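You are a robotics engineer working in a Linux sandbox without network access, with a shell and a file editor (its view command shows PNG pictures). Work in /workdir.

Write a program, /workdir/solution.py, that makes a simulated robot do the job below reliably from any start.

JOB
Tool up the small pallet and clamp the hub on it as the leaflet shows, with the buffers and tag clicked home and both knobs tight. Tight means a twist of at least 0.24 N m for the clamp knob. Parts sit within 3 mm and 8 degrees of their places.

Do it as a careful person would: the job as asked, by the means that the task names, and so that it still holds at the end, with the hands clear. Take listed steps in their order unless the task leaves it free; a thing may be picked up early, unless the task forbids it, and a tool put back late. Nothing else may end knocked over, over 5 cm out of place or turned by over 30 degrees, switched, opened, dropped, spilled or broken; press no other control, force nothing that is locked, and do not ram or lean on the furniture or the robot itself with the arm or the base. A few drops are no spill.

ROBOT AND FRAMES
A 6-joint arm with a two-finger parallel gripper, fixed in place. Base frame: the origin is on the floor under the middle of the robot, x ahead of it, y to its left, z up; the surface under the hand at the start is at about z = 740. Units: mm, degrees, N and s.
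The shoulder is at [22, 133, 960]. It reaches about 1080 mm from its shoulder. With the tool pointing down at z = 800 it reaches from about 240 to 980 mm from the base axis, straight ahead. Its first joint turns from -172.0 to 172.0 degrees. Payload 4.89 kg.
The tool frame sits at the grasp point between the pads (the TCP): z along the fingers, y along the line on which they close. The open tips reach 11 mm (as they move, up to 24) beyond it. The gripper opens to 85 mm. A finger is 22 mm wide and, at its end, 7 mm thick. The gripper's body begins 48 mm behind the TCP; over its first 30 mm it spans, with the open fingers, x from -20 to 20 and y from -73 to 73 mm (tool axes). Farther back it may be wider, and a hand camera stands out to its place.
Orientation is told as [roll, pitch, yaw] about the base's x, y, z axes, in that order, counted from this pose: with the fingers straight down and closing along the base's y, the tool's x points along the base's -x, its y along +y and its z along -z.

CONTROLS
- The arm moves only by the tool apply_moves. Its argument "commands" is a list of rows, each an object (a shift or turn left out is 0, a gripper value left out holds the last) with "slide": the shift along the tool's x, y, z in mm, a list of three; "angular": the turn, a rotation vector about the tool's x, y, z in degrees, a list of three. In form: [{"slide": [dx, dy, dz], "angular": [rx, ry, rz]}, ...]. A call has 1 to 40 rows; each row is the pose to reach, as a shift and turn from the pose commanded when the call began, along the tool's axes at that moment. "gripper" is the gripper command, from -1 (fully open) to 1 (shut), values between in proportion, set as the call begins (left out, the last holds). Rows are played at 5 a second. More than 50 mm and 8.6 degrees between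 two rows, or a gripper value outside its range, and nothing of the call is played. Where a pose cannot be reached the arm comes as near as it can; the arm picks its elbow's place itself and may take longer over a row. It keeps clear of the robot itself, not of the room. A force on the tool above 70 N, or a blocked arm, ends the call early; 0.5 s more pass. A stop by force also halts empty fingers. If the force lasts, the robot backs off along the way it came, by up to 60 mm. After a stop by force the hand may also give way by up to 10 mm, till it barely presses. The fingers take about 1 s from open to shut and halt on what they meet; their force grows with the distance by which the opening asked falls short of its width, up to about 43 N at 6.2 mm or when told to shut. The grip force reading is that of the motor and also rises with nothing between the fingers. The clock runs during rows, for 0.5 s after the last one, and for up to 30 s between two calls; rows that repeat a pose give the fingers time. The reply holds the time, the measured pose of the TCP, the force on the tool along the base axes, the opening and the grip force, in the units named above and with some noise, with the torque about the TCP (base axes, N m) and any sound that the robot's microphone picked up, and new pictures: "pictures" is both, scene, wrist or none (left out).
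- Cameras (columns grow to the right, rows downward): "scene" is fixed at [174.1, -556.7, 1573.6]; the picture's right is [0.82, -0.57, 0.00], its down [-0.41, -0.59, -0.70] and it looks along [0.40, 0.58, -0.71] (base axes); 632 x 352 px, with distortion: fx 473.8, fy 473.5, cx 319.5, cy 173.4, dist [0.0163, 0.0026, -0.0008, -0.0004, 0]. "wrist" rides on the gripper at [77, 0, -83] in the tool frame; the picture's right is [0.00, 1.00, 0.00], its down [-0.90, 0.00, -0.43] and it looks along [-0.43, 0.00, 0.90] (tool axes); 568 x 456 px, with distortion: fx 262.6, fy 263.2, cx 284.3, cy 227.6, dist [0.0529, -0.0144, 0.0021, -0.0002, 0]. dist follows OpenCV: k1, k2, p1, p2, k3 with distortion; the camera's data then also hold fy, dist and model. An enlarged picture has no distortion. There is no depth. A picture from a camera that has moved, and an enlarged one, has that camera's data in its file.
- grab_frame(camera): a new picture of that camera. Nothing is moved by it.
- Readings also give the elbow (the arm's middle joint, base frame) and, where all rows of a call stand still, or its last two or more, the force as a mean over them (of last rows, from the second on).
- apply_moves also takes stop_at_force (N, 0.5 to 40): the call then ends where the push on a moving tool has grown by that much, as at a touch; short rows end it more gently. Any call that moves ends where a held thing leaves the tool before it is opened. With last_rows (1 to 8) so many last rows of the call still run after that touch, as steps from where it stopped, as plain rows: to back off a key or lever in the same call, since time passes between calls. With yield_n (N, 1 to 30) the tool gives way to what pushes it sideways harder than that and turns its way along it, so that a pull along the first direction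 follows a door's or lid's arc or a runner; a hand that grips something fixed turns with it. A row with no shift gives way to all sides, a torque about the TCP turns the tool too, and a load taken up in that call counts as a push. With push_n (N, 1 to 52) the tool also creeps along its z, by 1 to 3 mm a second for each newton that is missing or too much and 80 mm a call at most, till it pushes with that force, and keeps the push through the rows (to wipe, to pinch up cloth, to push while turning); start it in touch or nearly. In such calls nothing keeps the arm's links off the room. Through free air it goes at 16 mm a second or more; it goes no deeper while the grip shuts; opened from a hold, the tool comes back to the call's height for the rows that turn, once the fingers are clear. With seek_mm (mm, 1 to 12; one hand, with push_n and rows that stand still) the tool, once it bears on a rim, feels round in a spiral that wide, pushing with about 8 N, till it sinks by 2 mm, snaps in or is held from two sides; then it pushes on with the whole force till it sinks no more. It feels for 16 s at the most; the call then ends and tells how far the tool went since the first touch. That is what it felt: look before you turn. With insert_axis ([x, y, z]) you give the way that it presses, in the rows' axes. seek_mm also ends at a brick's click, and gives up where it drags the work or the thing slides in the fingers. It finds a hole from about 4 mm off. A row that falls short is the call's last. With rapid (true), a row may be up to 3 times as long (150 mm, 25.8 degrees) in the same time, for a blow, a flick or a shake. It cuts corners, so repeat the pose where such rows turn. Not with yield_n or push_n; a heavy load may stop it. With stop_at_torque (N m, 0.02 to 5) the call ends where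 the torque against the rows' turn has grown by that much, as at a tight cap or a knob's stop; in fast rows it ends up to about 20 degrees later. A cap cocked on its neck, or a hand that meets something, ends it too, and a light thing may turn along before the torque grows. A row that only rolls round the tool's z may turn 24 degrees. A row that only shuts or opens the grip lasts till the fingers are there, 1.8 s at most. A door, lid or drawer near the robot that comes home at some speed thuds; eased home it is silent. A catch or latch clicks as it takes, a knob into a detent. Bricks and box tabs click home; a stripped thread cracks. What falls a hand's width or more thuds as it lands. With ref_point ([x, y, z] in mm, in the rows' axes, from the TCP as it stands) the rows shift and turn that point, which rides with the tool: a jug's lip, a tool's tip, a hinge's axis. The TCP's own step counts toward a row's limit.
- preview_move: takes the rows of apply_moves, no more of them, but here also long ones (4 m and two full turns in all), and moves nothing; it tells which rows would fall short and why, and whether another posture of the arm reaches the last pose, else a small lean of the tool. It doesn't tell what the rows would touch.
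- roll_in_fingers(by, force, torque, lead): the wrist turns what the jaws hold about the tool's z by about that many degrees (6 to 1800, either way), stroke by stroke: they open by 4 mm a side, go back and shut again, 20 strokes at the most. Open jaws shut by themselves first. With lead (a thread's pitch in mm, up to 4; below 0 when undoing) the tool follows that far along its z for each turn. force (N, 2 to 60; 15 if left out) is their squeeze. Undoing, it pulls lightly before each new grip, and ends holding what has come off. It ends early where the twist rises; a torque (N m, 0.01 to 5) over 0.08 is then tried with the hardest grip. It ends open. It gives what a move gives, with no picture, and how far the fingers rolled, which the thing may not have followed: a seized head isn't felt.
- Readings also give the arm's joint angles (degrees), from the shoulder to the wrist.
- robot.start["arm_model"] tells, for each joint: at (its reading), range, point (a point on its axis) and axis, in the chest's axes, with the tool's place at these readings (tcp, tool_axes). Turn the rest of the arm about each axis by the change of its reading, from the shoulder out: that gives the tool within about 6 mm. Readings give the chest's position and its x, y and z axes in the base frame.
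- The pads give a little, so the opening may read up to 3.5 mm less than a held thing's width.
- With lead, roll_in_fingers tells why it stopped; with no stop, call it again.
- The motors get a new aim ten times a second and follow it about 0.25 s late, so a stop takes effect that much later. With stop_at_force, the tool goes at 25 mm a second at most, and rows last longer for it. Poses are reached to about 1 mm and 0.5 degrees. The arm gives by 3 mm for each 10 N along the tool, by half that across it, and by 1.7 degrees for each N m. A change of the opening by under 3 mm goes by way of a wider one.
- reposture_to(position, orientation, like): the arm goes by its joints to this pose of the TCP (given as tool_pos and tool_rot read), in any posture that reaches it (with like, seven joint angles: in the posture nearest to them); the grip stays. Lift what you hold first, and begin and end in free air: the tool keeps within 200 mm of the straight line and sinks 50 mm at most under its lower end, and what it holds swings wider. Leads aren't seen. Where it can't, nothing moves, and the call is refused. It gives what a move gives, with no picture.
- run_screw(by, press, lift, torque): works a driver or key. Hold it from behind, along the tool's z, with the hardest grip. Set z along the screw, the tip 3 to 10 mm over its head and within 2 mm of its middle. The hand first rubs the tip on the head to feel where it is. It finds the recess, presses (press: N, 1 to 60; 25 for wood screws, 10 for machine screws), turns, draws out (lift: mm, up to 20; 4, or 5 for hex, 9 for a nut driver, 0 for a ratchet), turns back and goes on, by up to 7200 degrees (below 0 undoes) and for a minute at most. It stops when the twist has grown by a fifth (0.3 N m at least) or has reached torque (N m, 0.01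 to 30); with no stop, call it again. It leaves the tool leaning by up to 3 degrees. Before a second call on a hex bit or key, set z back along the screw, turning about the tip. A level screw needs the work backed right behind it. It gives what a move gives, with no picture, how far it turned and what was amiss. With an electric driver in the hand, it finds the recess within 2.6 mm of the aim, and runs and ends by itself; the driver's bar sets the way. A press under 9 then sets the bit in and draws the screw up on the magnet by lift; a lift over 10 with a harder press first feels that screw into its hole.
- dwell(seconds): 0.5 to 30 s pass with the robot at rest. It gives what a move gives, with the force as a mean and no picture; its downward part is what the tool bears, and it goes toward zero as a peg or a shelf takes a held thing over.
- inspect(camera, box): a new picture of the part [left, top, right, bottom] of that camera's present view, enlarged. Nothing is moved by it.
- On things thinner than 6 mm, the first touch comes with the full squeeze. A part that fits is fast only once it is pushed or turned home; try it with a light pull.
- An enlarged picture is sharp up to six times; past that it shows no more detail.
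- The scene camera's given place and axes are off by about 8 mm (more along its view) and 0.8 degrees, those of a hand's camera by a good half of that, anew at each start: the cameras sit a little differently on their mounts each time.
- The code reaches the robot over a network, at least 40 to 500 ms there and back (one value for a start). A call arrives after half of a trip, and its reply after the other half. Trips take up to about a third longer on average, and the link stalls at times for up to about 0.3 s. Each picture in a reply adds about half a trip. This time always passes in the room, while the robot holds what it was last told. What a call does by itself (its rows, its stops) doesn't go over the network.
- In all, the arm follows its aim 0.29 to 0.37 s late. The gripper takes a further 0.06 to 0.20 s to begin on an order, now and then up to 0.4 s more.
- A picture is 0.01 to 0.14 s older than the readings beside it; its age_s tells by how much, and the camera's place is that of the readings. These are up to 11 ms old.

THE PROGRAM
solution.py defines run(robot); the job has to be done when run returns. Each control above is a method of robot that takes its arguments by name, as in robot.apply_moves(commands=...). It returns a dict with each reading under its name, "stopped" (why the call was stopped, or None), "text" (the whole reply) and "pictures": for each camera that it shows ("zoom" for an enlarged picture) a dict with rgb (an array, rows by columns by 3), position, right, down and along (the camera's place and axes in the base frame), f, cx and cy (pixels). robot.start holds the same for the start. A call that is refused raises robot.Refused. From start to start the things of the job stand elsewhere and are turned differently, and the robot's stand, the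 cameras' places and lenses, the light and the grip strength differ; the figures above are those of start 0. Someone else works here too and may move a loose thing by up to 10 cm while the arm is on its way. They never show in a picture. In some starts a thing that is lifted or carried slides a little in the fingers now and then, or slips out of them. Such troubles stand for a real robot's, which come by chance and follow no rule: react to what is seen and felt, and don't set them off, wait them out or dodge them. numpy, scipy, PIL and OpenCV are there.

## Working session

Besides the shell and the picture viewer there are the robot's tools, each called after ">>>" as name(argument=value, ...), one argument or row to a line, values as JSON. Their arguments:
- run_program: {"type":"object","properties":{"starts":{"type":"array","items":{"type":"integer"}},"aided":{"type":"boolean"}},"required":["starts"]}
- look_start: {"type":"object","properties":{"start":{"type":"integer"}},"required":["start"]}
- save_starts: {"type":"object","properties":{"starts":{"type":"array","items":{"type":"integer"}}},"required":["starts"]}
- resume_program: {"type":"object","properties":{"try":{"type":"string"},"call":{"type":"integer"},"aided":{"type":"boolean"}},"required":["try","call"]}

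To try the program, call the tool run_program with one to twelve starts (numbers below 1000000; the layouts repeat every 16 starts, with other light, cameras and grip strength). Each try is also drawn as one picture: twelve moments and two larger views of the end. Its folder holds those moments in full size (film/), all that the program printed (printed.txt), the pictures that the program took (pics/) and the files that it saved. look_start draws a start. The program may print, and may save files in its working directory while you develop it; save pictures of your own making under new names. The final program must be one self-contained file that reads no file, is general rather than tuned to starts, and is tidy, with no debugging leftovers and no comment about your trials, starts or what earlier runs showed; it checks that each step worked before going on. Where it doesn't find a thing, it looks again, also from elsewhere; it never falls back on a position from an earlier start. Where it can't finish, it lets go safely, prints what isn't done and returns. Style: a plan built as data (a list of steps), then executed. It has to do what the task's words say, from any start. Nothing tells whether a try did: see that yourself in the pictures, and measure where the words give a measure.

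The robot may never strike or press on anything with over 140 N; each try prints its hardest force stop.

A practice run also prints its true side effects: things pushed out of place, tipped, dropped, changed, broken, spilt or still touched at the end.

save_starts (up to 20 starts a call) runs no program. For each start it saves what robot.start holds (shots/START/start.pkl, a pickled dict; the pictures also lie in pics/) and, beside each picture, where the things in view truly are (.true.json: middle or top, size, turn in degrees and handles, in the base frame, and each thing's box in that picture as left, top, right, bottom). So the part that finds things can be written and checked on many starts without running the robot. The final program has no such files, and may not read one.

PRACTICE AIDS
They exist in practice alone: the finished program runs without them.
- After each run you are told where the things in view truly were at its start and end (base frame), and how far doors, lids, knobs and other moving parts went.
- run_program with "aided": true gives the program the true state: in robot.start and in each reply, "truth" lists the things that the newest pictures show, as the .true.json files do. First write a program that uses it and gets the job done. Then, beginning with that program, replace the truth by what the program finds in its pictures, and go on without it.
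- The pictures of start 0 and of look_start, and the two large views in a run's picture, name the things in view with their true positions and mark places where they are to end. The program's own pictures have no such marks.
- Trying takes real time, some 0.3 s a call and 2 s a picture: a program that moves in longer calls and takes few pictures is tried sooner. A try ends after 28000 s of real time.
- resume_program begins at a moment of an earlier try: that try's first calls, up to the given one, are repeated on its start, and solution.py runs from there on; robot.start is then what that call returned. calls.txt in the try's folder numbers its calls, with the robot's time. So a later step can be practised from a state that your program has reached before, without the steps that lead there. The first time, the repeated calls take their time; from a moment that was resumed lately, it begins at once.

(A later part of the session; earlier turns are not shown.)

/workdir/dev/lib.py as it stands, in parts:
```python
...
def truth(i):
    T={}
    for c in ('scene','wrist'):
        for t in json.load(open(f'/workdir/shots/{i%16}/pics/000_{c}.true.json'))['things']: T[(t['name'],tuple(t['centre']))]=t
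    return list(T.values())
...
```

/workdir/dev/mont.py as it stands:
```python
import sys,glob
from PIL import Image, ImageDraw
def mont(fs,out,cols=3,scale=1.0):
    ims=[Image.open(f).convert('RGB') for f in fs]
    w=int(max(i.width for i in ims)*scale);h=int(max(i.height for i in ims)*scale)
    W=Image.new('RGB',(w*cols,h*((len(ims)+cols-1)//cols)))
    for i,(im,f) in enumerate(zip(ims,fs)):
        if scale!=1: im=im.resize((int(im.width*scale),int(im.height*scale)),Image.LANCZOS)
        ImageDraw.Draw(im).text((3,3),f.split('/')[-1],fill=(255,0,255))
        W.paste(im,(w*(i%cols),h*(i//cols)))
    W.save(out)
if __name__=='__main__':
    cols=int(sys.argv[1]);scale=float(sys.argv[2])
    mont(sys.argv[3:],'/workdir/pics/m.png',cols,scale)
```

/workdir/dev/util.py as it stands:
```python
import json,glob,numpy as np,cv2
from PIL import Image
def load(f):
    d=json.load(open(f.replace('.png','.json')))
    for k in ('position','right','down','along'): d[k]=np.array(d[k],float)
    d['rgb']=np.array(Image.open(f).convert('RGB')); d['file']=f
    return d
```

```bash
cd /workdir && cat src/30_arm.py src/40_bench.py
```

```text
# ---------------------------------------------------------------- the arm

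POINTING_DOWN = np.diag([-1.0, 1.0, -1.0])


def tool_rotation(yaw, tilt=0.0, roll=0.0):
    """A positive tilt lowers the camera, a negative one raises it."""
    return turn(z=yaw) @ turn(y=-tilt) @ turn(x=roll) @ POINTING_DOWN


class Arm:
    """Moves the robot, and keeps track of the pose that it was last told."""

    def __init__(self, robot):
        self.robot = robot
        self.reply = robot.start
        self.sounds = []
        self.aim = self.tool
        self.doubt = np.array([0.1, 0.05]) ** 2
        model = robot.start["arm_model"]
        points, axes = np.array(model["point"]), np.array(model["axis"])
        self.shoulder = points[0] + robot.start["chest position"]
        self.offset = (points[6] - points[0]) @ axes[1]
        self.upper_arm = length(np.cross(points[3] - points[1], axes[1]))
        self.forearm = length(np.cross(points[4] - points[3], axes[1]))
        self.wrist = abs((points[6] - points[5]) @ axes[5])
        self.hand = (model["tcp"] - points[5]) @ axes[6]
        self.roll_limit = min(np.abs(model["range"][6])) - 3

    @property
    def tool(self):
        roll, pitch, yaw = self.reply["tool_rot"]
        return pose(self.reply["tool_pos"], tool_rotation(yaw, -pitch, roll))

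    @property
    def opening(self):
        return self.reply["opening"]

    def bearing(self, point):
        return heading(point - self.shoulder)

    def radius(self, point):
        return length((point - self.shoulder)[..., :2])

    def around(self, radius, bearing, z):
        return np.r_[self.shoulder[:2] + radius * compass(1, bearing)[0, :2], z]

    def posture(self, tool):
        """The last joint's angle and balls that cover the links, or None out of reach."""
        along = tool[:3, 2]
        head = tool[:3, 3] - self.hand * along
        if self.radius(head) < 290:
            return None
        swing = self.bearing(head) - np.degrees(np.arcsin(self.offset / self.radius(head)))
        ahead, side = compass(4, swing)[:2]
        outward = unit(np.cross(along, side))
        wrist = head - self.wrist * outward - self.offset * side
        span = length(wrist - self.shoulder)
        roll = heading([-outward @ tool[:3, 0], outward @ tool[:3, 1]])
        if (not 200 < span < self.upper_arm + self.forearm - 4 or abs(along @ side) > 0.93
                or abs(roll) > self.roll_limit or (wrist - self.shoulder) @ ahead < 130):
            return None
        line = unit(wrist - self.shoulder)
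        foot = (self.upper_arm ** 2 - self.forearm ** 2 + span ** 2) / (2 * span)
        elbow = (self.shoulder + foot * line
                 + np.sqrt(self.upper_arm ** 2 - foot ** 2) * np.cross(line, side))
        centres = np.vstack([np.linspace(wrist, elbow, 10),
                             np.linspace(wrist - 25 * side, wrist + self.offset * side, 6),
                             np.linspace(head - (self.wrist + 25) * outward, head, 5),
                             np.linspace(head - 25 * along, head + 100 * along, 5)])
        return roll, np.c_[centres, np.full(len(centres), 47.0)]

    def sweep(self, start, end):
        """Poses from start to end, round the base, that keep the wrist off its stops."""
        def coordinates(tool):
            roll, pitch, yaw = Rotation.from_matrix(
                tool[:3, :3] @ POINTING_DOWN).as_euler("xyz", degrees=True)
            at, posture = tool[:3, 3], self.posture(tool)
            joint = posture[0] if posture else self.reply["joint angles"][-1]
            spin = wrap(yaw - self.bearing(at) + joint) - joint
            return np.array([self.radius(at), self.bearing(at), at[2], spin, -pitch, roll])

        first, last = coordinates(start), coordinates(end)
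        count = 2 + int(np.max(np.abs(last - first) / [15, 1.5, 15, 8, 5, 5]))
        return [pose(self.around(radius, bearing, z), tool_rotation(bearing + spin, tilt, roll))
                for radius, bearing, z, spin, tilt, roll in np.linspace(first, last, count)[1:]]

    def follow(self, path, pace=36.0, **options):
        """Goes through the poses at up to pace mm a row; tells why it stopped, if it did."""
        path = [self.aim] + list(path)
        legs = [inverse(a) @ b for a, b in zip(path, path[1:])]
        ends = np.cumsum([0] + [max(length(leg[:3, 3]) / pace, length(rotvec(leg)) / 7.5, 1e-6)
                                for leg in legs])
        easing = [gap / pace for gap in (0.0, 0.4, 3.0, 12.0, 30.0)
                  if gap / pace < min(1, ends[-1] / 2)]
        cruise = np.linspace(easing[-1], ends[-1] - easing[-1],
                             2 + int(ends[-1] - 2 * easing[-1]))[1:-1]
        rows = []
        for moment in np.r_[easing[1:], cruise, ends[-1] - easing[::-1]]:
            leg = min(np.searchsorted(ends, moment), len(legs)) - 1
            share = (moment - ends[leg]) / (ends[leg + 1] - ends[leg])
            rows.append(path[leg] @ pose(share * legs[leg][:3, 3],
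                                         turn(*share * rotvec(legs[leg]))))
        while rows:
            steps = [inverse(self.aim) @ row for row in rows[:40]]
            count = next((i for i, step in enumerate(steps) if length(rotvec(step)) > 150), 40)
            commands = [{"slide": step[:3, 3].tolist(), "angular": rotvec(step).tolist()}
                        for step in steps[:count]]
            self.call("apply_moves", commands=commands, **options)
            if self.reply["stopped"]:
                self.forget_aim()
                return self.reply["stopped"]
            self.doubt += [(0.02 + 0.002 * length(commands[-1]["slide"])) ** 2, 1e-5]
            self.aim, rows = rows[:count][-1], rows[count:]
        return self.correct_aim()

    def forget_aim(self):
        self.aim, self.doubt = self.tool, np.array([1.0, 0.4]) ** 2

    def correct_aim(self):
        """Averages the scatter of single moves out of what is known of the commanded pose."""
        miss = inverse(self.aim) @ self.tool
        if length(miss[:3, 3]) > 3.5 or length(rotvec(miss)) > 2:
            self.forget_aim()
            return "the pose was not reached"
        gain = self.doubt / (self.doubt + np.array([0.35, 0.15]) ** 2)
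        self.aim = self.aim @ pose(gain[0] * miss[:3, 3], turn(*gain[1] * rotvec(miss)))
        self.doubt *= 1 - gain
        return None

    def go(self, path, pace=36.0, **options):
        stopped = self.follow(path, pace, **options)
        if stopped:
            raise Setback(f"a move ended early ({stopped})")

    def grip(self, width):
        command = float(np.clip(1 - width / 42.5, -1, 1))
        self.call("apply_moves", commands=[{}], gripper=command)

    def call(self, control, **arguments):
        self.reply = getattr(self.robot, control)(**arguments)
        if self.reply.get("heard"):
            self.sounds.append(str(self.reply["heard"]))
        return self.reply["stopped"]


# ---------------------------------------------------------------- the bench

def hand_balls(opening):
    """Balls (x, y, z, radius) in the tool frame that cover the gripper and its camera."""
    half, tip = opening / 2, finger_reach(opening)
    balls = [(0, y, -68, 21) for y in (-50, -25, 0, 25, 50)]
    balls += [(0, 0, -100, 42), (0, 0, -130, 42), (83, 0, -96, 31), (55, 0, -115, 24)]
    for side in (-1, 1):
        balls += [(x, side * (half + 3.5), tip - back, 3.5)
                  for x in (-8, -4, 0, 4, 8) for back in (3.5, 8, 14, 20, 27, 34)]
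        for x in (-4, 4):
            balls += [(x, side * (half + 9), tip - back, 5) for back in (13, 20, 27, 34)]
            balls += [(x, side * (half + 13), tip - 47, 12)]
            balls += [(x, side * y, z, 15)
                      for y, z in np.linspace((half + 22, tip - 56), (55, -64), 3)]
    return np.array(balls, float)


@dataclass(eq=False)
class Sighting:
    part: Part
    frame: np.ndarray
    score: float

    @property
    def middle(self):
        return carry(self.frame, self.part.shape.middle)


class Bench:
    """What is known of the table: where things are, and how to move among them."""

    def __init__(self, robot, parts):
        self.arm = Arm(robot)
        self.wanted = list(parts)
        self.lens = robot.start["pictures"]["wrist"]
        self.mount, self.tint = np.zeros(7), np.ones(3)
        self.camera_in_tool = inverse(self.arm.tool) @ View(self.lens, self.mount, self.tint).given
        scene = robot.start["pictures"]["scene"]
        self.centre = (scene["position"]
                       + scene["along"] * (TABLE_Z - scene["position"][2]) / scene["along"][2])
        self.table = TABLE_Z
        self.pallet = self.leaflet = None
        self.assembly = list(BARE_PALLET)
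        self.clutter = self.boards = self.occupied = np.zeros((0, 3))
        self.loose = []
        self.held = None  # a Sighting in the tool frame

    def on_table(self, point):
        return np.r_[point[:2], self.table]

    def picture(self, box_):
        reply = self.arm.robot.inspect(camera="wrist", box=[int(round(edge)) for edge in box_])
        view = View(reply["pictures"]["zoom"], self.mount, self.tint)
        view.tool = view.given @ inverse(self.camera_in_tool)
        view.screens = finger_model(view.tool, self.arm.opening)
        return view

    def look(self, point, radius):
        """An enlarged picture of what lies within radius of the point."""
        height, width = self.lens["rgb"].shape[:2]
        camera = self.arm.tool @ self.camera_in_tool @ pose(self.mount[:3], turn(*self.mount[3:6]))
        local = carry(inverse(camera), point)
        middle = [self.lens["cx"], self.lens["cy"]] + self.lens["f"] * local[:2] / local[2]
        half = np.clip(self.lens["f"] * radius / local[2], height / 12, height / 2.1)
        half = np.array([half * width / height, half])
        middle = np.clip(middle, half, [width, height] - half)
        return self.picture([*(middle - half), *(middle + half)])

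    def look_wide(self):
        """Two pictures that cover the camera's view beyond the fingertips."""
        height, width = self.lens["rgb"].shape[:2]
        return [self.picture([left, 0.1 * height, left + width / 2, 0.6 * height])
                for left in (0, width / 2)]

    def fixtures(self):
        placed = [(self.assembly, self.pallet), (LEAFLET, self.leaflet)]
        return [(shape, frame @ place) for model, frame in placed if frame is not None
                for shape, place in model]

    def obstacles(self, without=None):
        points = [self.clutter, [(0, 0, 0)]]
        points += [carry(other.frame, other.part.shape.skin)
                   for other in self.loose if other is not without]
        if self.pallet is not None:
            points += [carry(self.pallet @ place, shape.skin) for shape, place in self.assembly]
        if self.leaflet is not None:
            points.append(carry(self.leaflet, LEAFLET_FACE))
        return cKDTree(np.vstack(points), balanced_tree=False, compact_nodes=False)

    def clearance(self, tool, balls, obstacles, enough=20.0):
        """The gap that the arm and these balls on the tool leave; -inf out of reach."""
        posture = self.arm.posture(tool)
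        if posture is None:
            return -np.inf
        balls = np.vstack([np.c_[carry(tool, balls[:, :3]), balls[:, 3]], posture[1]])
        bulky = balls[:, 3] > 6
        gaps = [enough, np.min(balls[bulky, 2] - balls[bulky, 3]) - self.table]
        for group in (balls[bulky], balls[~bulky]):
            distances = obstacles.query(group[:, :3], distance_upper_bound=enough + group[:, 3].max())
            gaps.append(np.min(distances[0] - group[:, 3]))
        return min(gaps)

    def moving_balls(self):
        balls = hand_balls(self.arm.opening)
        if self.held:
            points = carry(self.held.frame, self.held.part.shape.skin)
            points = points[::max(1, len(points) // 150)]
            balls = np.vstack([balls, np.c_[points, np.ones(len(points))]])
        return balls

    def waypoint(self, tool, z, radius):
        """The pose raised to z and drawn in to radius, or as far as the arm's reach demands."""
        at = tool[:3, 3]
        for drawn in np.arange(min(radius, self.arm.radius(at)), 300, -10):
            result = pose(self.arm.around(drawn, self.arm.bearing(at), max(z, at[2])), tool[:3, :3])
            if self.arm.posture(result):
                return result
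        return tool

    def travel(self, goal):
        """Goes to the goal by the shortest route that clears what is known to be in the way."""
        arm, balls, obstacles = self.arm, self.moving_balls(), self.obstacles()
        ends = [self.clearance(end, balls, obstacles) for end in (arm.aim, goal)]
        if ends[1] < 0:
            raise Setback("the place is out of reach")
        needed = [min(15.0, max(gap, -10) - 1.5) for gap in ends]
        for z, radius in [(z, radius) for z in (0, 110, 150, 200, 270, 340)
                          for radius in (np.inf, 800, 650)]:
            z = max(z + self.table, min(arm.aim[2, 3], goal[2, 3]))
            stops = [arm.aim, self.waypoint(arm.aim, z, np.inf), self.waypoint(arm.aim, z, radius),
                     self.waypoint(goal, z, radius), self.waypoint(goal, z, np.inf), goal]
            path = [tool for a, b in zip(stops, stops[1:]) if not np.allclose(a, b)
                    for tool in arm.sweep(a, b)] or [goal]
            if all(self.clearance(tool, balls, obstacles)
                   >= min(15.0, *(gap + 0.2 * length(tool[:2, 3] - end[:2, 3])
                                  for gap, end in zip(needed, (arm.aim, goal))))
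                   for tool in path):
                return arm.go(path)
        raise Setback("no clear route was found")

    def visit(self, choices):
        """Goes to the first of these poses that is in reach and well clear; tells if there was one."""
        balls, obstacles = self.moving_balls(), self.obstacles()
        goal = next((tool for tool in choices if self.clearance(tool, balls, obstacles) > 15), None)
        if goal is not None:
            self.travel(goal)
        return goal is not None

    def viewpoints(self, point, offsets, rotations=()):
        """Tool poses that have the point at one of these places in the tool frame."""
        bearing = self.arm.bearing(point)
        spares = [tool_rotation(bearing + spin, tilt) for spin, tilt in
                  ((0, 0), (60, 0), (-60, 0), (150, 0), (-160, 0), (0, 15), (0, 30), (0, 42))]
        return [pose(point - rotation @ offset, rotation)
                for group in (rotations, spares) for offset in offsets for rotation in group]

    def scan(self, spread):
        """Pictures of the whole table, from three arcs round the base."""
        arm, views = self.arm, []
        arm.grip(85)
        middle = arm.bearing(self.centre)
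        for radius, turns in ((440, (-42, 0, 42)), (630, (48, 16, -16, -48)),
                              (820, (-50, -30, -10, 10, 30, 50))):
            for bearing in middle + spread * np.array(turns):
                if self.visit([pose(arm.around(radius, bearing, TABLE_Z + 315),
                                    tool_rotation(bearing))]):
                    views += self.look_wide()
        return views

    def scan_near(self, point):
        """Pictures of the surroundings of the point, from several sides."""
        views = []
        if not self.held:
            self.arm.grip(85)
        for ahead, aside in ((-70, -80), (-70, 80), (50, 0)):
            if self.visit(self.viewpoints(point, [(ahead, aside, 290), (ahead, aside, 230)])):
                views += self.look_wide()
        if not views:
            raise Setback("the place cannot be seen")
        return views

    def calibrate_camera(self):
        views, deck = [], carry(self.pallet, DECK * UP)
        for spin, tilt, offset in ((0, 0, (40, 90, 170)), (0, 0, (40, -90, 170)),
                                   (-100, 15, (20, 0, 190)), (0, -15, (30, 0, 150)),
                                   (80, 0, (20, 0, 230)), (150, 0, (10, 0, 170))):
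            rotation = tool_rotation(self.arm.bearing(deck) + spin, tilt)
            if self.visit([pose(deck - rotation @ offset + rise * UP, rotation) for rise in (0, 70)]):
                views.append(self.look(deck, 140))
        if len(views) < 4:
            raise Setback("the pallet cannot be seen from enough sides")
        mount, pallet, misfit = calibrate(views, self.pallet)
        if misfit > 0.6:
            raise Setback("the camera could not be calibrated on the pallet")
        self.mount, self.table = mount, pallet[2, 3]
        self.pallet = pose(pallet[:3, 3], turn(z=heading(pallet[:3, 0])))

    def map_clutter(self, views):
        """Marks what is large and not of the table's colour as an obstacle."""
        def patches(masks, height, width):
            points = grid(self.on_table(self.centre) + height * UP, 750, 3.0)
            found = np.uint8(blend(views, masks, points)[0] > 0.6)
            brush = cv2.getStructuringElement(cv2.MORPH_ELLIPSE, (width // 3,) * 2)
            _, labels, stats, _ = cv2.connectedComponentsWithStats(
                cv2.morphologyEx(found, cv2.MORPH_OPEN, brush))
            points = points[(labels > 0) & (stats[labels, cv2.CC_STAT_AREA] * 9 > 2600)]
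            beyond = np.abs(carry(inverse(self.pallet), points)) - PLATE.hull.max(0)
            return points[beyond[:, :2].max(1) > 0.5 * height]

        self.boards = patches([view.colour("wood") for view in views], 18, 15)
        dark = patches([np.float32(view.shade() < 0.5) for view in views], 50, 15)
        flat = patches([view.colour("blue") for view in views], 4, 45)
        self.clutter = np.vstack([flat, self.boards, self.boards - 7 * UP, self.boards - 14 * UP]
                                 + [dark - drop * UP for drop in range(0, 50, 10)])

    def is_bare(self, points):
        """Which points lie within the stretch of table on which things have been seen."""
        hull = ConvexHull(self.occupied[:, :2]).equations
        return (points[:, :2] @ hull[:, :2].T + hull[:, 2]).max(1) < 0

    def floors(self, point):
        """The heights at which something may rest here."""
        beyond = (np.abs(carry(inverse(self.pallet), point)) - PLATE.hull.max(0))[:2].max()
        off_board = np.min(length(self.boards[:, :2] - point[:2]), initial=np.inf)
        heights = [DECK] * int(beyond < 5) + [0] * int(beyond > -10) + [8, 18] * int(off_board < 5)
        return self.table + np.array(heights, float)

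    def take_stock(self, views, centre, reach, fallen=None):
        """Renews the list of loose parts round about centre; the fallen kind may lie in any way."""
        views = [view.behind(self.fixtures()[1:]) for view in views]
        centre = self.on_table(centre)
        self.loose = [old for old in self.loose if np.abs(old.middle - centre)[:2].max() > reach - 10
                      or not any(view.shows(carry(old.frame, old.part.shape.hull)).all()
                                 for view in views)]
        found = []
        for part in dict.fromkeys(self.wanted):
            rests = [pose()] + part.shape.lies * (part is fallen)
            found += [Sighting(part, frame, score) for score, frame in
                      detect(views, part, centre, reach, rests, self.floors) if score > 0.25]
        fitted = [carry(self.pallet @ place, shape.middle) for shape, place in self.assembly[1:]]
        kept = []
        for new in sorted(found + self.loose, key=lambda sighting: -sighting.score):
            if (all(length(new.middle - other.middle) > 0.5 * (new.part.width + other.part.width)
                    for other in kept) and length(new.middle - fitted).min() > 9
                    and sum(other.part is new.part for other in kept) < self.wanted.count(new.part)):
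                kept.append(new)
        self.loose = kept

    def survey(self, spread=1.0, fallen=None):
        """Looks over the whole table, and calibrates the camera if that is still to do."""
        views = self.scan(spread)
        if self.leaflet is None or not self.mount.any():
            pixels = np.vstack([view.rgb[::8, ::8].reshape(-1, 3) for view in views]) + 1
            cast = np.median(pixels / pixels.mean(1, keepdims=True), 0)
            self.tint = self.tint * cast
            for view in views:
                view.rgb /= cast
            score, pallet = find_pallet(views, self.assembly, self.on_table(self.centre), 600)
            if score < 0.4:
                raise Setback("the pallet was not found")
            self.pallet, self.centre = pallet, self.on_table(pallet[:3, 3])
            self.leaflet = find_leaflet(views, self.centre, self.arm.bearing(self.centre))[1]
            self.calibrate_camera()
            for view in views:
                view.remount(self.mount)
            self.leaflet = find_leaflet(views, self.centre, self.arm.bearing(self.centre))[1]
        self.map_clutter([view.behind(self.fixtures()[1:]) for view in views])
        self.loose = []
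        self.take_stock(views, self.centre, 750, fallen)
        self.occupied = np.vstack([self.occupied, carry(self.pallet, PLATE.hull)]
                                  + [seen.middle for seen in self.loose if seen.score > 0.4])

    def past_held(self, view):
        """The view, with the part in the hand as a screen."""
        return view.behind([(self.held.part.shape, view.tool @ self.held.frame)] if self.held else [])

    def track_pallet(self, views):
        """Renews the pallet's pose; if it is not where it was, finds it again and gives way."""
        views = [self.past_held(view) for view in views]
        score, frame = match(views[-1:], self.assembly, self.pallet, 8, 1.0, 900)
        share, frame = fit(views, self.assembly, frame, (3, 3, 0.7, 0, 0, 2), (3, 1.5, 0.8, 0.4, 0.4))
        if min(match([view], self.assembly, frame, 1, 1.0, 900)[0] for view in views) > 0.4:
            self.pallet = frame
            return
        centre = self.on_table(self.pallet[:3, 3])
        views = [self.past_held(view) for view in self.scan_near(centre)]
        score, frame = find_pallet(views, self.assembly, centre, 350)
        if score > 0.35:
            self.pallet = frame
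        raise Setback("the pallet was not where it had been")
```

```bash
cd /workdir && cat src/50_fitter.py src/90_plan.py dev/hooks.py dev/lib.py build.sh
```

```text
# ---------------------------------------------------------------- handling

TILTS = (-62, 28)  # how far the tool can tilt close to the table
SPARE = 12.0       # how much wider than a part the fingers open


@dataclass(frozen=True)
class Step:
    part: Part
    at: tuple            # on the pallet
    level: float         # of the part's foot over the pallet's top, when it is home
    travel: float        # from the first touch to home
    finish: str = "rest"
    yaw: float = 0.0

    @property
    def place(self):
        return pose((*self.at, DECK + self.level), turn(z=self.yaw))


def is_upright(frame):
    return lean(frame) < 5


def grip_width(part, in_tool):
    if part is STRAP:
        return np.ptp(carry(in_tool, part.shape.hull)[:, 1])
    return part.width


class Fitter:
    """Picks parts up and fits them to the pallet."""

    def __init__(self, bench):
        self.bench, self.arm = bench, bench.arm
        self.seen_in_hand = None

    # -- finding and picking

    def grasp(self, sighting, yaw, tilt):
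        """The tool pose that holds the part, with the fingertips just clear of its floor."""
        part, frame = sighting.part, sighting.frame
        rotation = tool_rotation(yaw, tilt)
        reach = finger_reach(grip_width(part, pose(rot=rotation.T) @ frame))
        waist = carry(frame, part.waist * UP)
        floor = carry(frame, part.shape.hull)[:, 2].min()
        tips = waist + (5 if is_upright(frame) and not tilt else 7) * rotation[:, 2]
        tips[2] = max(tips[2], floor + 1.8 + 11 * abs(rotation[2, 0]))
        return pose(tips - reach * rotation[:, 2], rotation)

    def placings(self, step, in_tool):
        """The tool poses, in the pallet's frame, that put a part so held into its place."""
        return [step.place @ pose(rot=turn(z=yaw)) @ inverse(in_tool)
                for yaw in np.arange(0, 360, step.part.period or 10)]

    def merit(self, tool, balls, obstacles):
        """How good a pose is: clear of things, with the wrist near the middle of its range."""
        gap = self.bench.clearance(tool, balls, obstacles, 12.0)
        if gap < 0.5:
            return -np.inf
        return min(gap, 6) + 0.3 * gap - 0.008 * abs(self.arm.posture(tool)[0])

    def next_rest(self, part, in_tool):
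        """The most upright way to set down a part so held: its lean, and the tool's tilt."""
        in_hand = heading([-in_tool[2, 2], in_tool[0, 2]])
        for rest in sorted([0.0] + [lean(lie) for lie in part.shape.lies]):
            for tilt in (wrap(rest - in_hand), wrap(-rest - in_hand)):
                if TILTS[0] - 6 <= tilt <= TILTS[1] + 6:
                    return rest, tilt
        return 180.0, 0.0

    def choose_grasp(self, step, sighting):
        """The best yaw and tilt, and whether the part can go straight to its place from there."""
        part, frame, bench = sighting.part, sighting.frame, self.bench
        obstacles = bench.obstacles(without=sighting)
        if abs(frame[2, 2]) < 0.99:
            yaws = heading(frame[:3, 2]) + np.array([0, 180])
        else:
            yaws = heading(frame[:3, 0]) + np.arange(0, 360, part.flats or 10)
        choices = []
        for tilts in ([0], range(TILTS[0], 46, 5)):
            for yaw, tilt in ((yaw, tilt) for yaw in yaws for tilt in tilts):
                tool = self.grasp(sighting, yaw, tilt)
                in_tool = inverse(tool) @ frame
                width = grip_width(part, in_tool)
                balls = hand_balls(min(width + SPARE, 85))
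                merit = self.merit(tool, balls, obstacles)
                for near in (tool @ pose((0, 0, -20)), tool @ pose((0, 0, -55)),
                             shifted(tool, 15 * UP)):
                    merit = merit if np.isinf(merit) else min(merit, self.merit(near, balls, obstacles))
                if np.isinf(merit):
                    continue
                direct = is_upright(frame) and not tilt and width < part.width + 5
                if direct and part.period > 45:
                    onward = max(self.merit(bench.pallet @ placing, balls, obstacles)
                                 for placing in self.placings(step, in_tool))
                    direct = np.isfinite(onward)
                    merit += 0.3 * (onward - 9) if direct else 0
                rest, down = self.next_rest(part, in_tool)
                merit -= 3 * (not direct) + 0.2 * rest + 0.02 * (width - part.width)
                merit -= sum(2.5 * max(angle / limit for limit in TILTS) ** 2 for angle in (tilt, down))
                choices.append((merit, yaw, tilt, direct))
            if choices and max(choices)[0] > 3:
                break
        if not choices:
            raise Setback(f"the {part.name} cannot be reached")
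        return max(choices)[1:]

    def best_sighting(self, part, near=None):
        return max((s for s in self.bench.loose if s.part is part
                    and (near is None or length(s.middle - near) < 70)),
                   key=lambda s: s.score, default=None)

    def locate(self, step):
        """Looks at a loose part from close by; searches ever wider if it is not there."""
        bench, part = self.bench, step.part
        sighting = self.best_sighting(part)
        if sighting is None:
            bench.survey(np.random.default_rng(int(self.arm.reply["clock"])).uniform(0.7, 1.25), part)
            raise Setback(f"no {part.name} was in sight")
        middle = sighting.middle
        try:
            rotations = [tool_rotation(*self.choose_grasp(step, sighting)[:2])]
        except Setback:
            rotations = []
        offsets = [(70, 0, 110), (45, 0, 130), (0, 0, 140), (0, 0, 200)]
        self.arm.grip(min(85, 2 * part.shape.size + 20))
        if bench.visit(bench.viewpoints(middle, offsets, rotations)):
            above = bench.look(middle, 55 + part.shape.size)
            bench.take_stock([above], middle, 75, fallen=part)
            found = self.best_sighting(part, middle)
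            if found and found is not sighting and found.score > 0.35:
                return found, above
        bench.loose = [s for s in bench.loose if s.part is not part or length(s.middle - middle) > 30]
        bench.take_stock(bench.scan_near(middle), middle, 220, fallen=part)
        raise Setback(f"the {part.name} was not where it had been seen")

    def settle_at(self, tool, tolerance=0.3):
        """Repeats a small move until the tool stands closely over the pose."""
        for _ in range(5):
            if length(self.arm.tool[:2, 3] - tool[:2, 3]) < tolerance:
                break
            self.arm.go([shifted(tool, 0.5 * UP), tool], pace=5)

    def pick(self, step):
        """Takes a part in the hand; tells whether it is held fit to go straight to its place."""
        bench, arm, part = self.bench, self.arm, step.part
        sighting, above = self.locate(step)
        yaw, tilt, direct = self.choose_grasp(step, sighting)
        tool = self.grasp(sighting, yaw, tilt)
        width = grip_width(part, inverse(tool) @ sighting.frame)
        arm.grip(width + SPARE)
        bench.travel(tool @ pose((0, 0, -50)))

        close = bench.look(sighting.middle, part.shape.size + 6).behind(bench.fixtures()[1:])
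        frame = match([close], alone(part), sighting.frame, 4, 0.5, 200)[1]
        share, frame = fit([above, close], alone(part), frame, (3, 3, 0.8, 0, 0, 3),
                           axes=pose(sighting.middle))
        if match([close], alone(part), frame, 0.5, 0.5, 200)[0] < 0.33:
            raise Setback(f"the {part.name} did not look as it should from close by")
        yaw += rotvec(frame @ inverse(sighting.frame))[2]
        sighting.frame = frame
        tool = self.grasp(sighting, yaw, tilt)
        if arm.follow([tool @ pose((0, 0, -40)), tool], pace=5, stop_at_force=8):
            arm.follow([arm.aim @ pose((0, 0, -50))], pace=10)
            raise Setback(f"the fingers met something on the way to the {part.name}")
        self.settle_at(tool)
        arm.grip(0)
        if abs(arm.opening - width) > 3.5:
            self.let_go(width + SPARE)
            raise Setback(f"the fingers did not close on the {part.name}")

        bench.loose.remove(sighting)
        in_tool = inverse(arm.tool) @ frame
        if part.flats or not is_upright(frame):
            along = in_tool[:3, 0] if abs(frame[2, 2]) > 0.99 else in_tool[:3, 2]
            askew = wrap(heading(arm.tool[:3, :3] @ along) - heading(arm.tool[:3, 1]) + 90,
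                         part.flats or 180)
            in_tool[:3, :3] = arm.tool[:3, :3].T @ turn(z=-askew) @ frame[:3, :3]
        in_tool[1, 3] -= carry(in_tool, part.waist * UP)[1]
        bench.held = Sighting(part, in_tool, sighting.score)
        self.seen_in_hand = self.look_in_hand(in_tool, 1.0)[1]
        arm.go([shifted(arm.aim, 15 * UP)], pace=8)
        return direct

    def look_in_hand(self, expected, reach):
        """The score and the pose in the tool frame of the held part, as the camera sees it."""
        part = self.bench.held.part
        view = self.bench.look(carry(self.arm.tool @ expected, part.shape.middle), part.shape.size + 6)
        frame = match([view], alone(part), view.tool @ expected, reach, 0.5, 200)[1]
        axes = pose(carry(frame, part.waist * UP), view.tool[:3, :3])
        slack = (1.5, 0.3, 0.3 * reach, 0.2, 0.7 * reach, 0.5)
        frame = fit([view], alone(part), frame, slack, axes=axes)[1]
        return match([view], alone(part), frame, 0.5, 0.5, 200)[0], inverse(view.tool) @ frame

    def check_hold(self):
        """Makes sure that the part is still in the hand, and follows it if it has slid."""
        held = self.bench.held
        if not self.still_holding():
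            raise Setback(f"the {held.part.name} slipped out of the fingers")
        score, seen = self.look_in_hand(self.seen_in_hand, 6.0)
        view_line = unit(held.middle - self.bench.camera_in_tool[:3, 3])
        slide = carry(seen, held.part.shape.hull) - carry(self.seen_in_hand, held.part.shape.hull)
        if length(np.cross(slide, view_line)).mean() > 0.3:
            held.frame = seen @ inverse(self.seen_in_hand) @ held.frame
            self.seen_in_hand = seen

    def still_holding(self):
        held = self.bench.held
        return abs(self.arm.opening - grip_width(held.part, held.frame)) < 3.5

    def let_go(self, width):
        """Opens the fingers and draws them back along themselves."""
        self.arm.grip(width)
        self.bench.held = None
        self.arm.follow([self.arm.aim @ pose((0, 0, -45))], pace=8)

    # -- setting down

    def set_down(self):
        """Puts the held part on a free spot of the table, as upright as the hold allows."""
        bench, arm, held = self.bench, self.arm, self.bench.held
        obstacles = bench.obstacles()
        spots = grid(bench.on_table(bench.centre), 500, 20.0).reshape(-1, 3)
        spots = spots[bench.is_bare(spots) & (np.abs(arm.radius(spots) - 620) < 190)]
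        room = np.minimum(obstacles.query(spots + 10 * UP, distance_upper_bound=90)[0], 90)
        spots = spots[np.argsort(0.03 * length(spots - arm.tool[:3, 3]) - room)[:60:2]]
        balls = hand_balls(min(arm.opening + SPARE, 85))

        def standing(spot, yaw):
            rotation = tool_rotation(yaw, self.next_rest(held.part, held.frame)[1])
            hull = carry(held.frame, held.part.shape.hull) @ rotation.T
            return pose(spot - [*(rotation @ held.middle)[:2], hull[:, 2].min()], rotation)

        merit, _, spot, yaw = max(
            (min(self.merit(shifted(standing(spot, yaw), rise * UP), balls, obstacles)
                 for rise in (0, 40)) - 0.1 * rank, (rank, yaw), spot, yaw)
            for rank, spot in enumerate(spots) for yaw in range(0, 360, 20))
        if np.isinf(merit):
            raise Setback(f"there is no room to set the {held.part.name} down")
        bench.travel(shifted(standing(spot, yaw), 25 * UP))
        self.check_hold()
        tool = standing(spot, yaw)
        arm.follow([shifted(tool, 20 * UP), shifted(tool, 4 * UP)], pace=5, stop_at_force=4)
        arm.follow([shifted(arm.aim, -12 * UP)], pace=0.5, stop_at_force=2.5)
        bench.loose.append(Sighting(held.part, arm.tool @ held.frame, 1.0))
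        self.let_go(arm.opening + SPARE)

    # -- fitting

    def bring_over(self, step):
        """Holds the part over its place; gives the tool's pose for when it is home."""
        bench, arm = self.bench, self.arm
        balls, obstacles = hand_balls(arm.opening + 8), bench.obstacles()
        placing = max(self.placings(step, bench.held.frame),
                      key=lambda tool: self.merit(bench.pallet @ tool, balls, obstacles))
        seated = placing @ bench.held.frame
        target = (bench.pallet @ seated)[:3, 3] + step.travel * UP
        rotation = (bench.pallet @ placing)[:3, :3]
        if not bench.visit(bench.viewpoints(target, [(70, 0, 125), (60, 0, 160)], [rotation])):
            raise Setback("the pallet cannot be reached")
        above = bench.look(target, 110)
        bench.track_pallet([above])
        bench.travel(shifted(bench.pallet @ placing, (step.travel + 30) * UP))
        close = bench.look(target, 60 + step.part.shape.size)
        bench.track_pallet([above, close])
        self.check_hold()
        return bench.pallet @ seated @ inverse(bench.held.frame)

    def lower(self, home, force, pace=1.2):
        """Goes down toward home until it bears with this force; gives the height that is left."""
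        self.arm.follow([shifted(home, -(2 + 0.3 * force) * UP)], pace=pace, stop_at_force=force)
        return self.arm.tool[2, 3] - home[2, 3]

    def insert(self, step):
        arm = self.arm
        home = self.bring_over(step)
        entry = shifted(home, (step.travel + 3) * UP)
        arm.sounds.clear()
        if not arm.follow([shifted(entry, 20 * UP), entry], pace=5, stop_at_force=6):
            self.settle_at(entry)
        left = self.lower(home, 6)
        if step.finish == "click" and not arm.sounds and left < step.travel - 3:
            left = self.lower(home, 18)
        if left > (step.travel - 1.5 if step.finish == "screw" else 1.5):
            arm.follow([shifted(entry, 25 * UP)], pace=5)
            raise Setback(f"the {step.part.name} stopped {left:.1f} mm short of its place")
        if step.finish == "click" and not arm.sounds:
            print(f"no click was heard from the {step.part.name}")
        if step.finish == "screw":
            self.tighten()
        self.let_go(step.part.width + 8)

    def tighten(self):
        arm = self.arm
        self.bench.held = None
        for _ in range(3):
            arm.reply = arm.robot.roll_in_fingers(by=1800, force=25, torque=0.35, lead=1.25)
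            arm.forget_aim()
            if arm.reply["stopped"]:
                break

    def verify(self, step):
        """Looks whether the part sits where it should."""
        bench = self.bench
        expected = bench.pallet @ step.place
        view = bench.look(carry(expected, step.part.shape.middle), step.part.shape.size + 45)
        bench.track_pallet([view.behind([(step.part.shape, expected)])])
        view = view.behind(bench.fixtures())
        yaws = np.arange(0, 30, 3) if step.finish == "screw" else [0]
        score, frame = max((match([view], alone(step.part),
                                  bench.pallet @ step.place @ pose(rot=turn(z=yaw)), 5, 0.5, 300)
                            for yaw in yaws), key=lambda entry: entry[0])
        seen = inverse(bench.pallet) @ frame
        if score < 0.3 or length((seen - step.place)[:3, 3]) > 1.8:
            raise Setback(f"the {step.part.name} does not sit in its place")
        bench.assembly.append((step.part.shape, pose(step.place[:3, 3], seen[:3, :3])))
        bench.wanted.remove(step.part)

    def attempt(self, step):
        bench = self.bench
        if bench.held and not self.still_holding():
            bench.held = None
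            here = bench.on_table(self.arm.tool[:3, 3])
            bench.take_stock(bench.scan_near(here), here, 260, fallen=step.part)
        if not bench.held and not self.pick(step):
            self.set_down()
            return False
        self.insert(step)
        self.verify(step)
        return True


# ---------------------------------------------------------------- the plan

PLAN = (
    [Step(BUFFER, hole, -9, 9, "click") for hole in CORNER_HOLES]
    + [Step(TAG, TAG_HOLE, -8, 8, "click"),
       Step(CENTRE_PIN, CENTRE_HOLE, -9, 9),
       Step(INDEX_PIN, INDEX_HOLE, -9, 9)]
    + [Step(REST_PAD, hole, -9, 9) for hole in PAD_HOLES]
    + [Step(HEEL_POST, hole, -9, 9) for hole in POST_HOLES]
    + [Step(HUB, CENTRE_HOLE, 16, 21)]
    + [Step(STRAP, (71 * side, 0), 28, 21, yaw=90 - 90 * side) for side in (-1, 1)]
    + [Step(KNOB, stud, 40, 9, "screw") for stud in STUDS])


def persist(action, tries):
    for _ in range(tries):
        try:
            if action():
                return True
        except Setback as setback:
            print(f"Setback: {setback}.")
    return False


def run(robot):
    bench = Bench(robot, [step.part for step in PLAN])
    fitter = Fitter(bench)
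    persist(lambda: bench.survey() or True, 2)
    for step in PLAN:
        if not persist(lambda: fitter.attempt(step), 6):
            print("NOT DONE", step.part.name)
            return
    print("ALL DONE")


# DEV HOOKS
import time as _time, traceback as _tb, pickle as _pk
np.set_printoptions(suppress=True,linewidth=200,precision=2)
_S={'n':0,'pic':0}
def _fp(T): return f"{T[:3,3].round(1)} lean{lean(T):.1f} yaw{heading(T[:3,0]):.1f}"
def _ft(T): return f"{T[:3,3].round(2)} ax{np.degrees(T[:2,2]).round(1)} yaw{heading(T[:3,0]):.1f}"
def _wrap(cls,name,after=None,before=None):
    f=getattr(cls,name) if cls else globals()[name]
    def g(*a,**k):
        pre=before(*a,**k) if before else None
        r=f(*a,**k)
        if after: after(r,pre,*a,**k)
        return r
    setattr(cls,name,g) if cls else globals().__setitem__(name,g)
class _R:
    def __init__(s,r): s.r=r; s.start=r.start; s.Refused=r.Refused
    def __getattr__(s,n):
        def g(**k):
            r=getattr(s.r,n)(**k); _S['n']+=1
            if n=='inspect': _S['pic']+=1; print(f"      #{_S['n']} pic{_S['pic']}")
            elif 'tool_pos' in r:
                ex={a:b for a,b in r.items() if a in('heard','fingers rolled','strokes','the tool went since the first touch')}
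                print(f"      #{_S['n']} t{r['clock']} {n[:5]} {len(k.get('commands',[]))}",{a:(round(b,2) if isinstance(b,float) else b) for a,b in k.items() if a!='commands'},r['tool_pos'],r['tool_rot'],'F',r['wrist_force'],'Mz',r['moment'][2],'o',r['opening'],(r['stopped'] or '')[:110],ex or '')
            return r
        return g
_wrap(None,'calibrate',lambda r,p,*a:print('  calib',r[0],_fp(r[1]),round(r[2],3)))
_wrap(None,'find_pallet',lambda r,p,*a:print('  find_pallet',round(r[0],2),_fp(r[1])))
_wrap(None,'find_leaflet',lambda r,p,*a:print('  leaflet',round(r[0],2),_fp(r[1])))
def _m(r,p,*a,**k):
    import sys
    f=sys._getframe(2); 
    while f.f_code.co_name.startswith('<'): f=f.f_back
    if f.f_code.co_name in('pick','verify','track_pallet','examine'): print('     match',f.f_code.co_name,round(r[0],2),(r[1]-a[2])[:3,3])
_wrap(None,'match',_m)
_wrap(Bench,'take_stock',lambda r,p,s,*a,**k:print('  stock','; '.join(f"{x.part.name} {x.score:.2f} {x.middle.round(0)}"+(f" LEAN{lean(x.frame):.0f}" if lean(x.frame)>1 else '') for x in s.loose if x not in p)),lambda s,*a,**k:list(s.loose))
_wrap(Bench,'track_pallet',lambda r,p,s,*a:print('    pallet',_fp(s.pallet)))
_wrap(Fitter,'choose_grasp',lambda r,p,s,st,sg:print('    grasp',np.array(r),'r',round(s.arm.radius(sg.middle))))
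_wrap(Fitter,'look_in_hand',lambda r,p,s,e,*a:print('    inhand',round(r[0],2),_ft(r[1]),'exp',_ft(e)))
_wrap(Fitter,'lower',lambda r,p,s,h,*a,**k:print('    lower left',round(r,2),'xy',(s.arm.tool-h)[:2,3],s.arm.sounds))
_wrap(Fitter,'attempt',None,lambda s,st:print(f"== {st.part.name} {st.at} call {_S['n']} t{s.arm.reply['clock']} cpu{_time.process_time():.0f}"))
_wrap(Fitter,'set_down',None,lambda s,*a:print('  set_down',_ft(s.bench.held.frame)))
_run=run
def run(robot):
    t=_time.time()
    try: _run(_R(robot))
    except Exception: print('CRASH',_tb.format_exc())
    print('\n'*3+' '*2600+f"calls {_S['n']} pics {_S['pic']} cpu {_time.process_time():.0f} real {_time.time()-t:.0f}")
import sys,glob,json,time,pickle; sys.path.insert(0,'/workdir/dev')
from util import *
np.set_printoptions(suppress=True,linewidth=170,precision=2)
for f in sorted(glob.glob('/workdir/src/[0-8]*.py')): exec(compile(open(f).read(),f,'exec'))
ALL=[BUFFER,TAG,CENTRE_PIN,INDEX_PIN,REST_PAD,HEEL_POST,HUB,STRAP,KNOB]
def truth(i):
    T={}
    for c in ('scene','wrist'):
        for t in json.load(open(f'/workdir/shots/{i%16}/pics/000_{c}.true.json'))['things']: T[(t['name'],tuple(t['centre']))]=t
    return list(T.values())
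def draw(view,model,frame,im=None,col=(255,0,255)):
    im=np.clip(view.rgb,0,255).astype(np.uint8) if im is None else im
    P,_,_=view.contour(model,frame)
    for u,v in view.project(P): cv2.circle(im,(int(round(u*8)),int(round(v*8))),6,col,-1,cv2.LINE_AA,3)
    return im
def sheet(ims,cols,out='/workdir/pics/m.png',scale=1):
    ims=list(ims)+[0*ims[0]]*(-len(ims)%cols)
    im=np.vstack([np.hstack(ims[i:i+cols]) for i in range(0,len(ims),cols)])
    if scale!=1: im=cv2.resize(im,None,fx=scale,fy=scale,interpolation=cv2.INTER_AREA)
    Image.fromarray(im).save(out)
#!/bin/bash
cd /workdir; cat src/*.py > solution.py
if [ "$1" != final ]; then cat dev/hooks.py $@ >> solution.py; fi
python3 -c "import solution"
```

```bash
cd /workdir && grep -n 'stock flanged' runs/009_start0/printed.txt | cut -c1-900; awk '/call 79 /,/call 119 /' runs/009_start0/printed.txt | cut -c1-230 | head -60; ls runs/009_start0/pics | grep png | sed -n 36,50p
```

```text
57:  stock flanged hub 0.88 [780. 345. 757.]; strap clamp 0.88 [ 634. -117.  747.]; data tag 0.88 [463. -75. 752.]; strap clamp 0.86 [477. 156. 747.]; clamp knob 0.84 [ 776. -150.  754.]; corner buffer 0.81 [ 813. -249.  755.]; corner buffer 0.80 [ 813. -318.  755.]; clamp knob 0.79 [769. 492. 754.]; rest pad 0.78 [725. 432. 754.]; corner buffer 0.78 [ 505. -181.  755.]; rest pad 0.78 [541. 338. 754.]; corner buffer 0.77 [540. -97. 755.]; rest pad 0.74 [650. 211. 754.]; index pin 0.60 [618. 479. 759.]; centre pin 0.53 [461. 347. 764.]; heel post 0.48 [ 739. -330.  763.]; heel post 0.34 [902. 638. 763.]
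== corner buffer (106, -68) call 79 t152.2 cpu25
    grasp [320.   0.   1.] r 481
      #80 t153.8 apply 1 {'gripper': -0.23} [591.3, 155.9, 830.0] [-0.3, 0.1, -19.7] F [0.0, -0.2, -0.4] Mz -0.03 o 52.7  
      #81 t158.1 apply 18 {} [560.0, -225.7, 863.9] [0.0, 0.1, -39.9] F [-0.9, -0.3, 1.0] Mz 0.02 o 52.7  
      #82 pic40
  stock corner buffer 0.70 [ 505. -180.  755.]
    grasp [320.   0.   1.] r 481
      #83 t159.9 apply 1 {'gripper': 0.2} [560.1, -225.7, 863.8] [0.0, 0.1, -39.9] F [0.4, 0.0, -0.4] Mz 0.01 o 34.4  
      #84 t162.4 apply 9 {} [505.6, -181.7, 828.5] [0.0, 0.1, -39.9] F [-0.2, -0.5, -1.7] Mz 0.03 o 34.4  
      #85 pic41
     match pick 0.67 [0.5 0.5 0. ]
     match pick 0.67 [-0.5  0.5  0. ]
      #86 t165.9 apply 13 {'stop_at_force': 8} [506.8, -179.8, 777.4] [0.0, 0.1, -39.9] F [-0.1, 0.7, 0.1] Mz 0.04 o 34.4  
      #87 t167.2 apply 3 {} [506.3, -180.7, 777.3] [0.0, 0.1, -39.9] F [-0.2, 0.4, 0.6] Mz 0.01 o 34.4  
      #88 t168.5 apply 3 {} [506.0, -179.3, 778.3] [0.0, 0.1, -39.9] F [0.7, 0.7, -1.0] Mz -0.01 o 34.4  
      #89 t169.8 apply 3 {} [505.2, -180.3, 777.2] [0.0, 0.1, -39.9] F [-0.4, -0.4, -0.1] Mz -0.02 o 34.4  
      #90 t171.1 apply 3 {} [505.4, -179.8, 778.3] [0.0, -0.4, -39.9] F [-0.2, -0.7, -0.4] Mz -0.01 o 34.4  
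      #91 t172.4 apply 3 {} [506.2, -180.8, 778.3] [0.0, -0.4, -39.9] F [0.4, 0.1, -0.3] Mz 0.01 o 34.4  
      #92 t173.9 apply 1 {'gripper': 1.0} [507.2, -181.1, 778.3] [0.0, -0.4, -39.9] F [0.6, -0.5, 0.5] Mz 0.0 o 22.1  
      #93 pic42
    inhand 0.57 [ 2.43 -0.58 36.59] ax[-0.6 -0. ] yaw140.1 exp [ 1.65  0.   36.72] ax[-0.4 -0. ] yaw140.1
      #94 t175.9 apply 6 {} [506.3, -180.6, 792.9] [0.0, -0.4, -39.9] F [-0.1, -0.4, 0.5] Mz -0.01 o 22.1  
      #95 t179.1 apply 12 {} [656.1, -79.7, 883.3] [0.4, -0.7, -19.8] F [0.4, -0.2, 0.0] Mz -0.01 o 22.1  
      #96 pic43
     match track_pallet 0.7 [0. 0. 0.]
     match track_pallet 0.72 [0. 0. 0.]
    pallet [658.8  49.1 741.4] lean0.0 yaw-89.9
      #97 t181.7 apply 9 {} [592.2, -57.5, 823.7] [-0.1, -0.5, -19.8] F [0.1, -0.1, -0.2] Mz 0.0 o 22.1  
      #98 pic44
     match track_pallet 0.49 [0. 0. 0.]
     match track_pallet 0.72 [0. 0. 0.]
     match track_pallet 0.5 [0. 0. 0.]
    pallet [658.9  49.2 741.3] lean0.0 yaw-89.9
      #99 pic45
    inhand 0.58 [ 2.82 -0.55 36.26] ax[-0.9 -0.1] yaw140.1 exp [ 2.43 -0.58 36.59] ax[-0.6 -0. ] yaw140.1
      #100 t184.6 apply 9 {'stop_at_force': 6} [592.8, -57.9, 797.8] [-0.1, -0.5, -19.8] F [-0.2, 0.9, 0.1] Mz 0.01 o 22.1  
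      #101 t185.9 apply 3 {} [592.8, -57.9, 797.9] [-0.1, -0.5, -19.8] F [0.1, -0.5, 0.5] Mz 0.02 o 22.1  
      #102 t187.2 apply 3 {} [592.3, -56.4, 798.0] [-0.1, -0.5, -19.8] F [-0.3, 0.8, 0.2] Mz 0.0 o 22.1  
      #103 t188.5 apply 3 {} [592.8, -57.8, 797.1] [-0.1, -0.5, -19.8] F [0.3, -0.7, -0.7] Mz 0.0 o 22.1  
      #104 t189.8 apply 3 {} [592.7, -57.8, 797.1] [-0.1, -0.5, -19.8] F [0.1, -0.3, 0.4] Mz 0.02 o 22.1  
      #105 t191.1 apply 3 {} [591.7, -57.2, 796.9] [-0.1, -0.5, -19.8] F [-1.2, 0.3, -0.4] Mz 0.0 o 22.1  
      #106 t194.6 apply 15 {'stop_at_force': 6} [592.8, -56.9, 784.5] [-0.4, -0.5, -19.9] F [1.3, 1.2, 0.2] Mz -0.05 o 22.1 stopped in row 15: the force on the tool changed by as much as was asked; the commanded pose now lies on t
    lower left -0.56 xy [0.37 0.55] ['snap']
      #107 t195.9 apply 1 {'gripper': 0.29} [592.8, -57.0, 784.5] [0.1, -0.7, -19.9] F [0.3, -0.4, 1.0] Mz 0.0 o 30.2  
      #108 t198.4 apply 9 {} [592.1, -57.8, 828.9] [0.1, -0.7, -19.9] F [-1.1, 0.2, 0.8] Mz 0.0 o 30.2  
      #109 pic46
     match track_pallet 0.27 [-1.  0.  0.]
     match track_pallet 0.29 [0. 0. 0.]
      #110 t200.3 apply 1 {'gripper': -1.0} [592.1, -57.8, 828.8] [0.1, -0.7, -19.9] F [-0.2, -1.5, -0.5] Mz 0.02 o 85.1  
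      #111 t203.8 apply 14 {} [583.2, 122.7, 1031.7] [0.2, 0.3, 4.6] F [-0.1, 0.7, 0.6] Mz -0.03 o 85.1  
      #112 pic47
      #113 pic48
      #114 t206.9 apply 11 {} [596.0, -37.0, 1031.9] [0.2, 0.3, 4.6] F [-0.4, 0.5, 0.5] Mz 0.01 o 85.1  
      #115 pic49
      #116 pic50
      #117 t210.1 apply 11 {} [709.4, 54.0, 1031.7] [0.1, -0.1, 5.0] F [-0.1, -0.4, -0.2] Mz 0.01 o 85.1  
      #118 pic51
      #119 pic52
  find_pallet 0.7 [659.1  48.8 740.6] lean0.0 yaw-89.9
Setback: the pallet was not where it had been.
072_zoom.png
082_zoom.png
086_zoom.png
088_zoom.png
089_zoom.png
096_zoom.png
100_zoom.png
103_zoom.png
112_zoom.png
116_zoom.png
118_zoom.png
119_zoom.png
131_zoom.png
134_zoom.png
135_zoom.png
```

```bash
cd /workdir && f=($(ls runs/009_start0/pics/*zoom.png)); echo ${#f[@]}; python3 dev/mont.py 3 0.8 ${f[42]} ${f[43]} ${f[45]} ${f[38]} ${f[52]} ${f[53]}; python3 -c "
exec(open('/workdir/dev/lib.py').read())
for t in truth(0): print(t['name'],t['centre'])
"
```

```text
62
small pallet [660.0, 50.0, 773.0]
rest pad [542.0, 338.0, 752.0]
rest pad [726.0, 433.0, 752.0]
rest pad [651.0, 212.0, 752.0]
centre pin [462.0, 347.0, 763.0]
index pin [620.0, 480.0, 758.0]
heel post [740.0, -329.0, 762.0]
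strap clamp [477.0, 156.0, 746.0]
heel post [705.0, -133.0, 762.0]
strap clamp [635.0, -116.0, 746.0]
flanged hub [781.0, 346.0, 756.0]
corner buffer [542.0, -95.0, 753.0]
corner buffer [815.0, -317.0, 753.0]
corner buffer [507.0, -180.0, 753.0]
corner buffer [814.0, -248.0, 753.0]
data tag [464.0, -74.0, 750.0]
```

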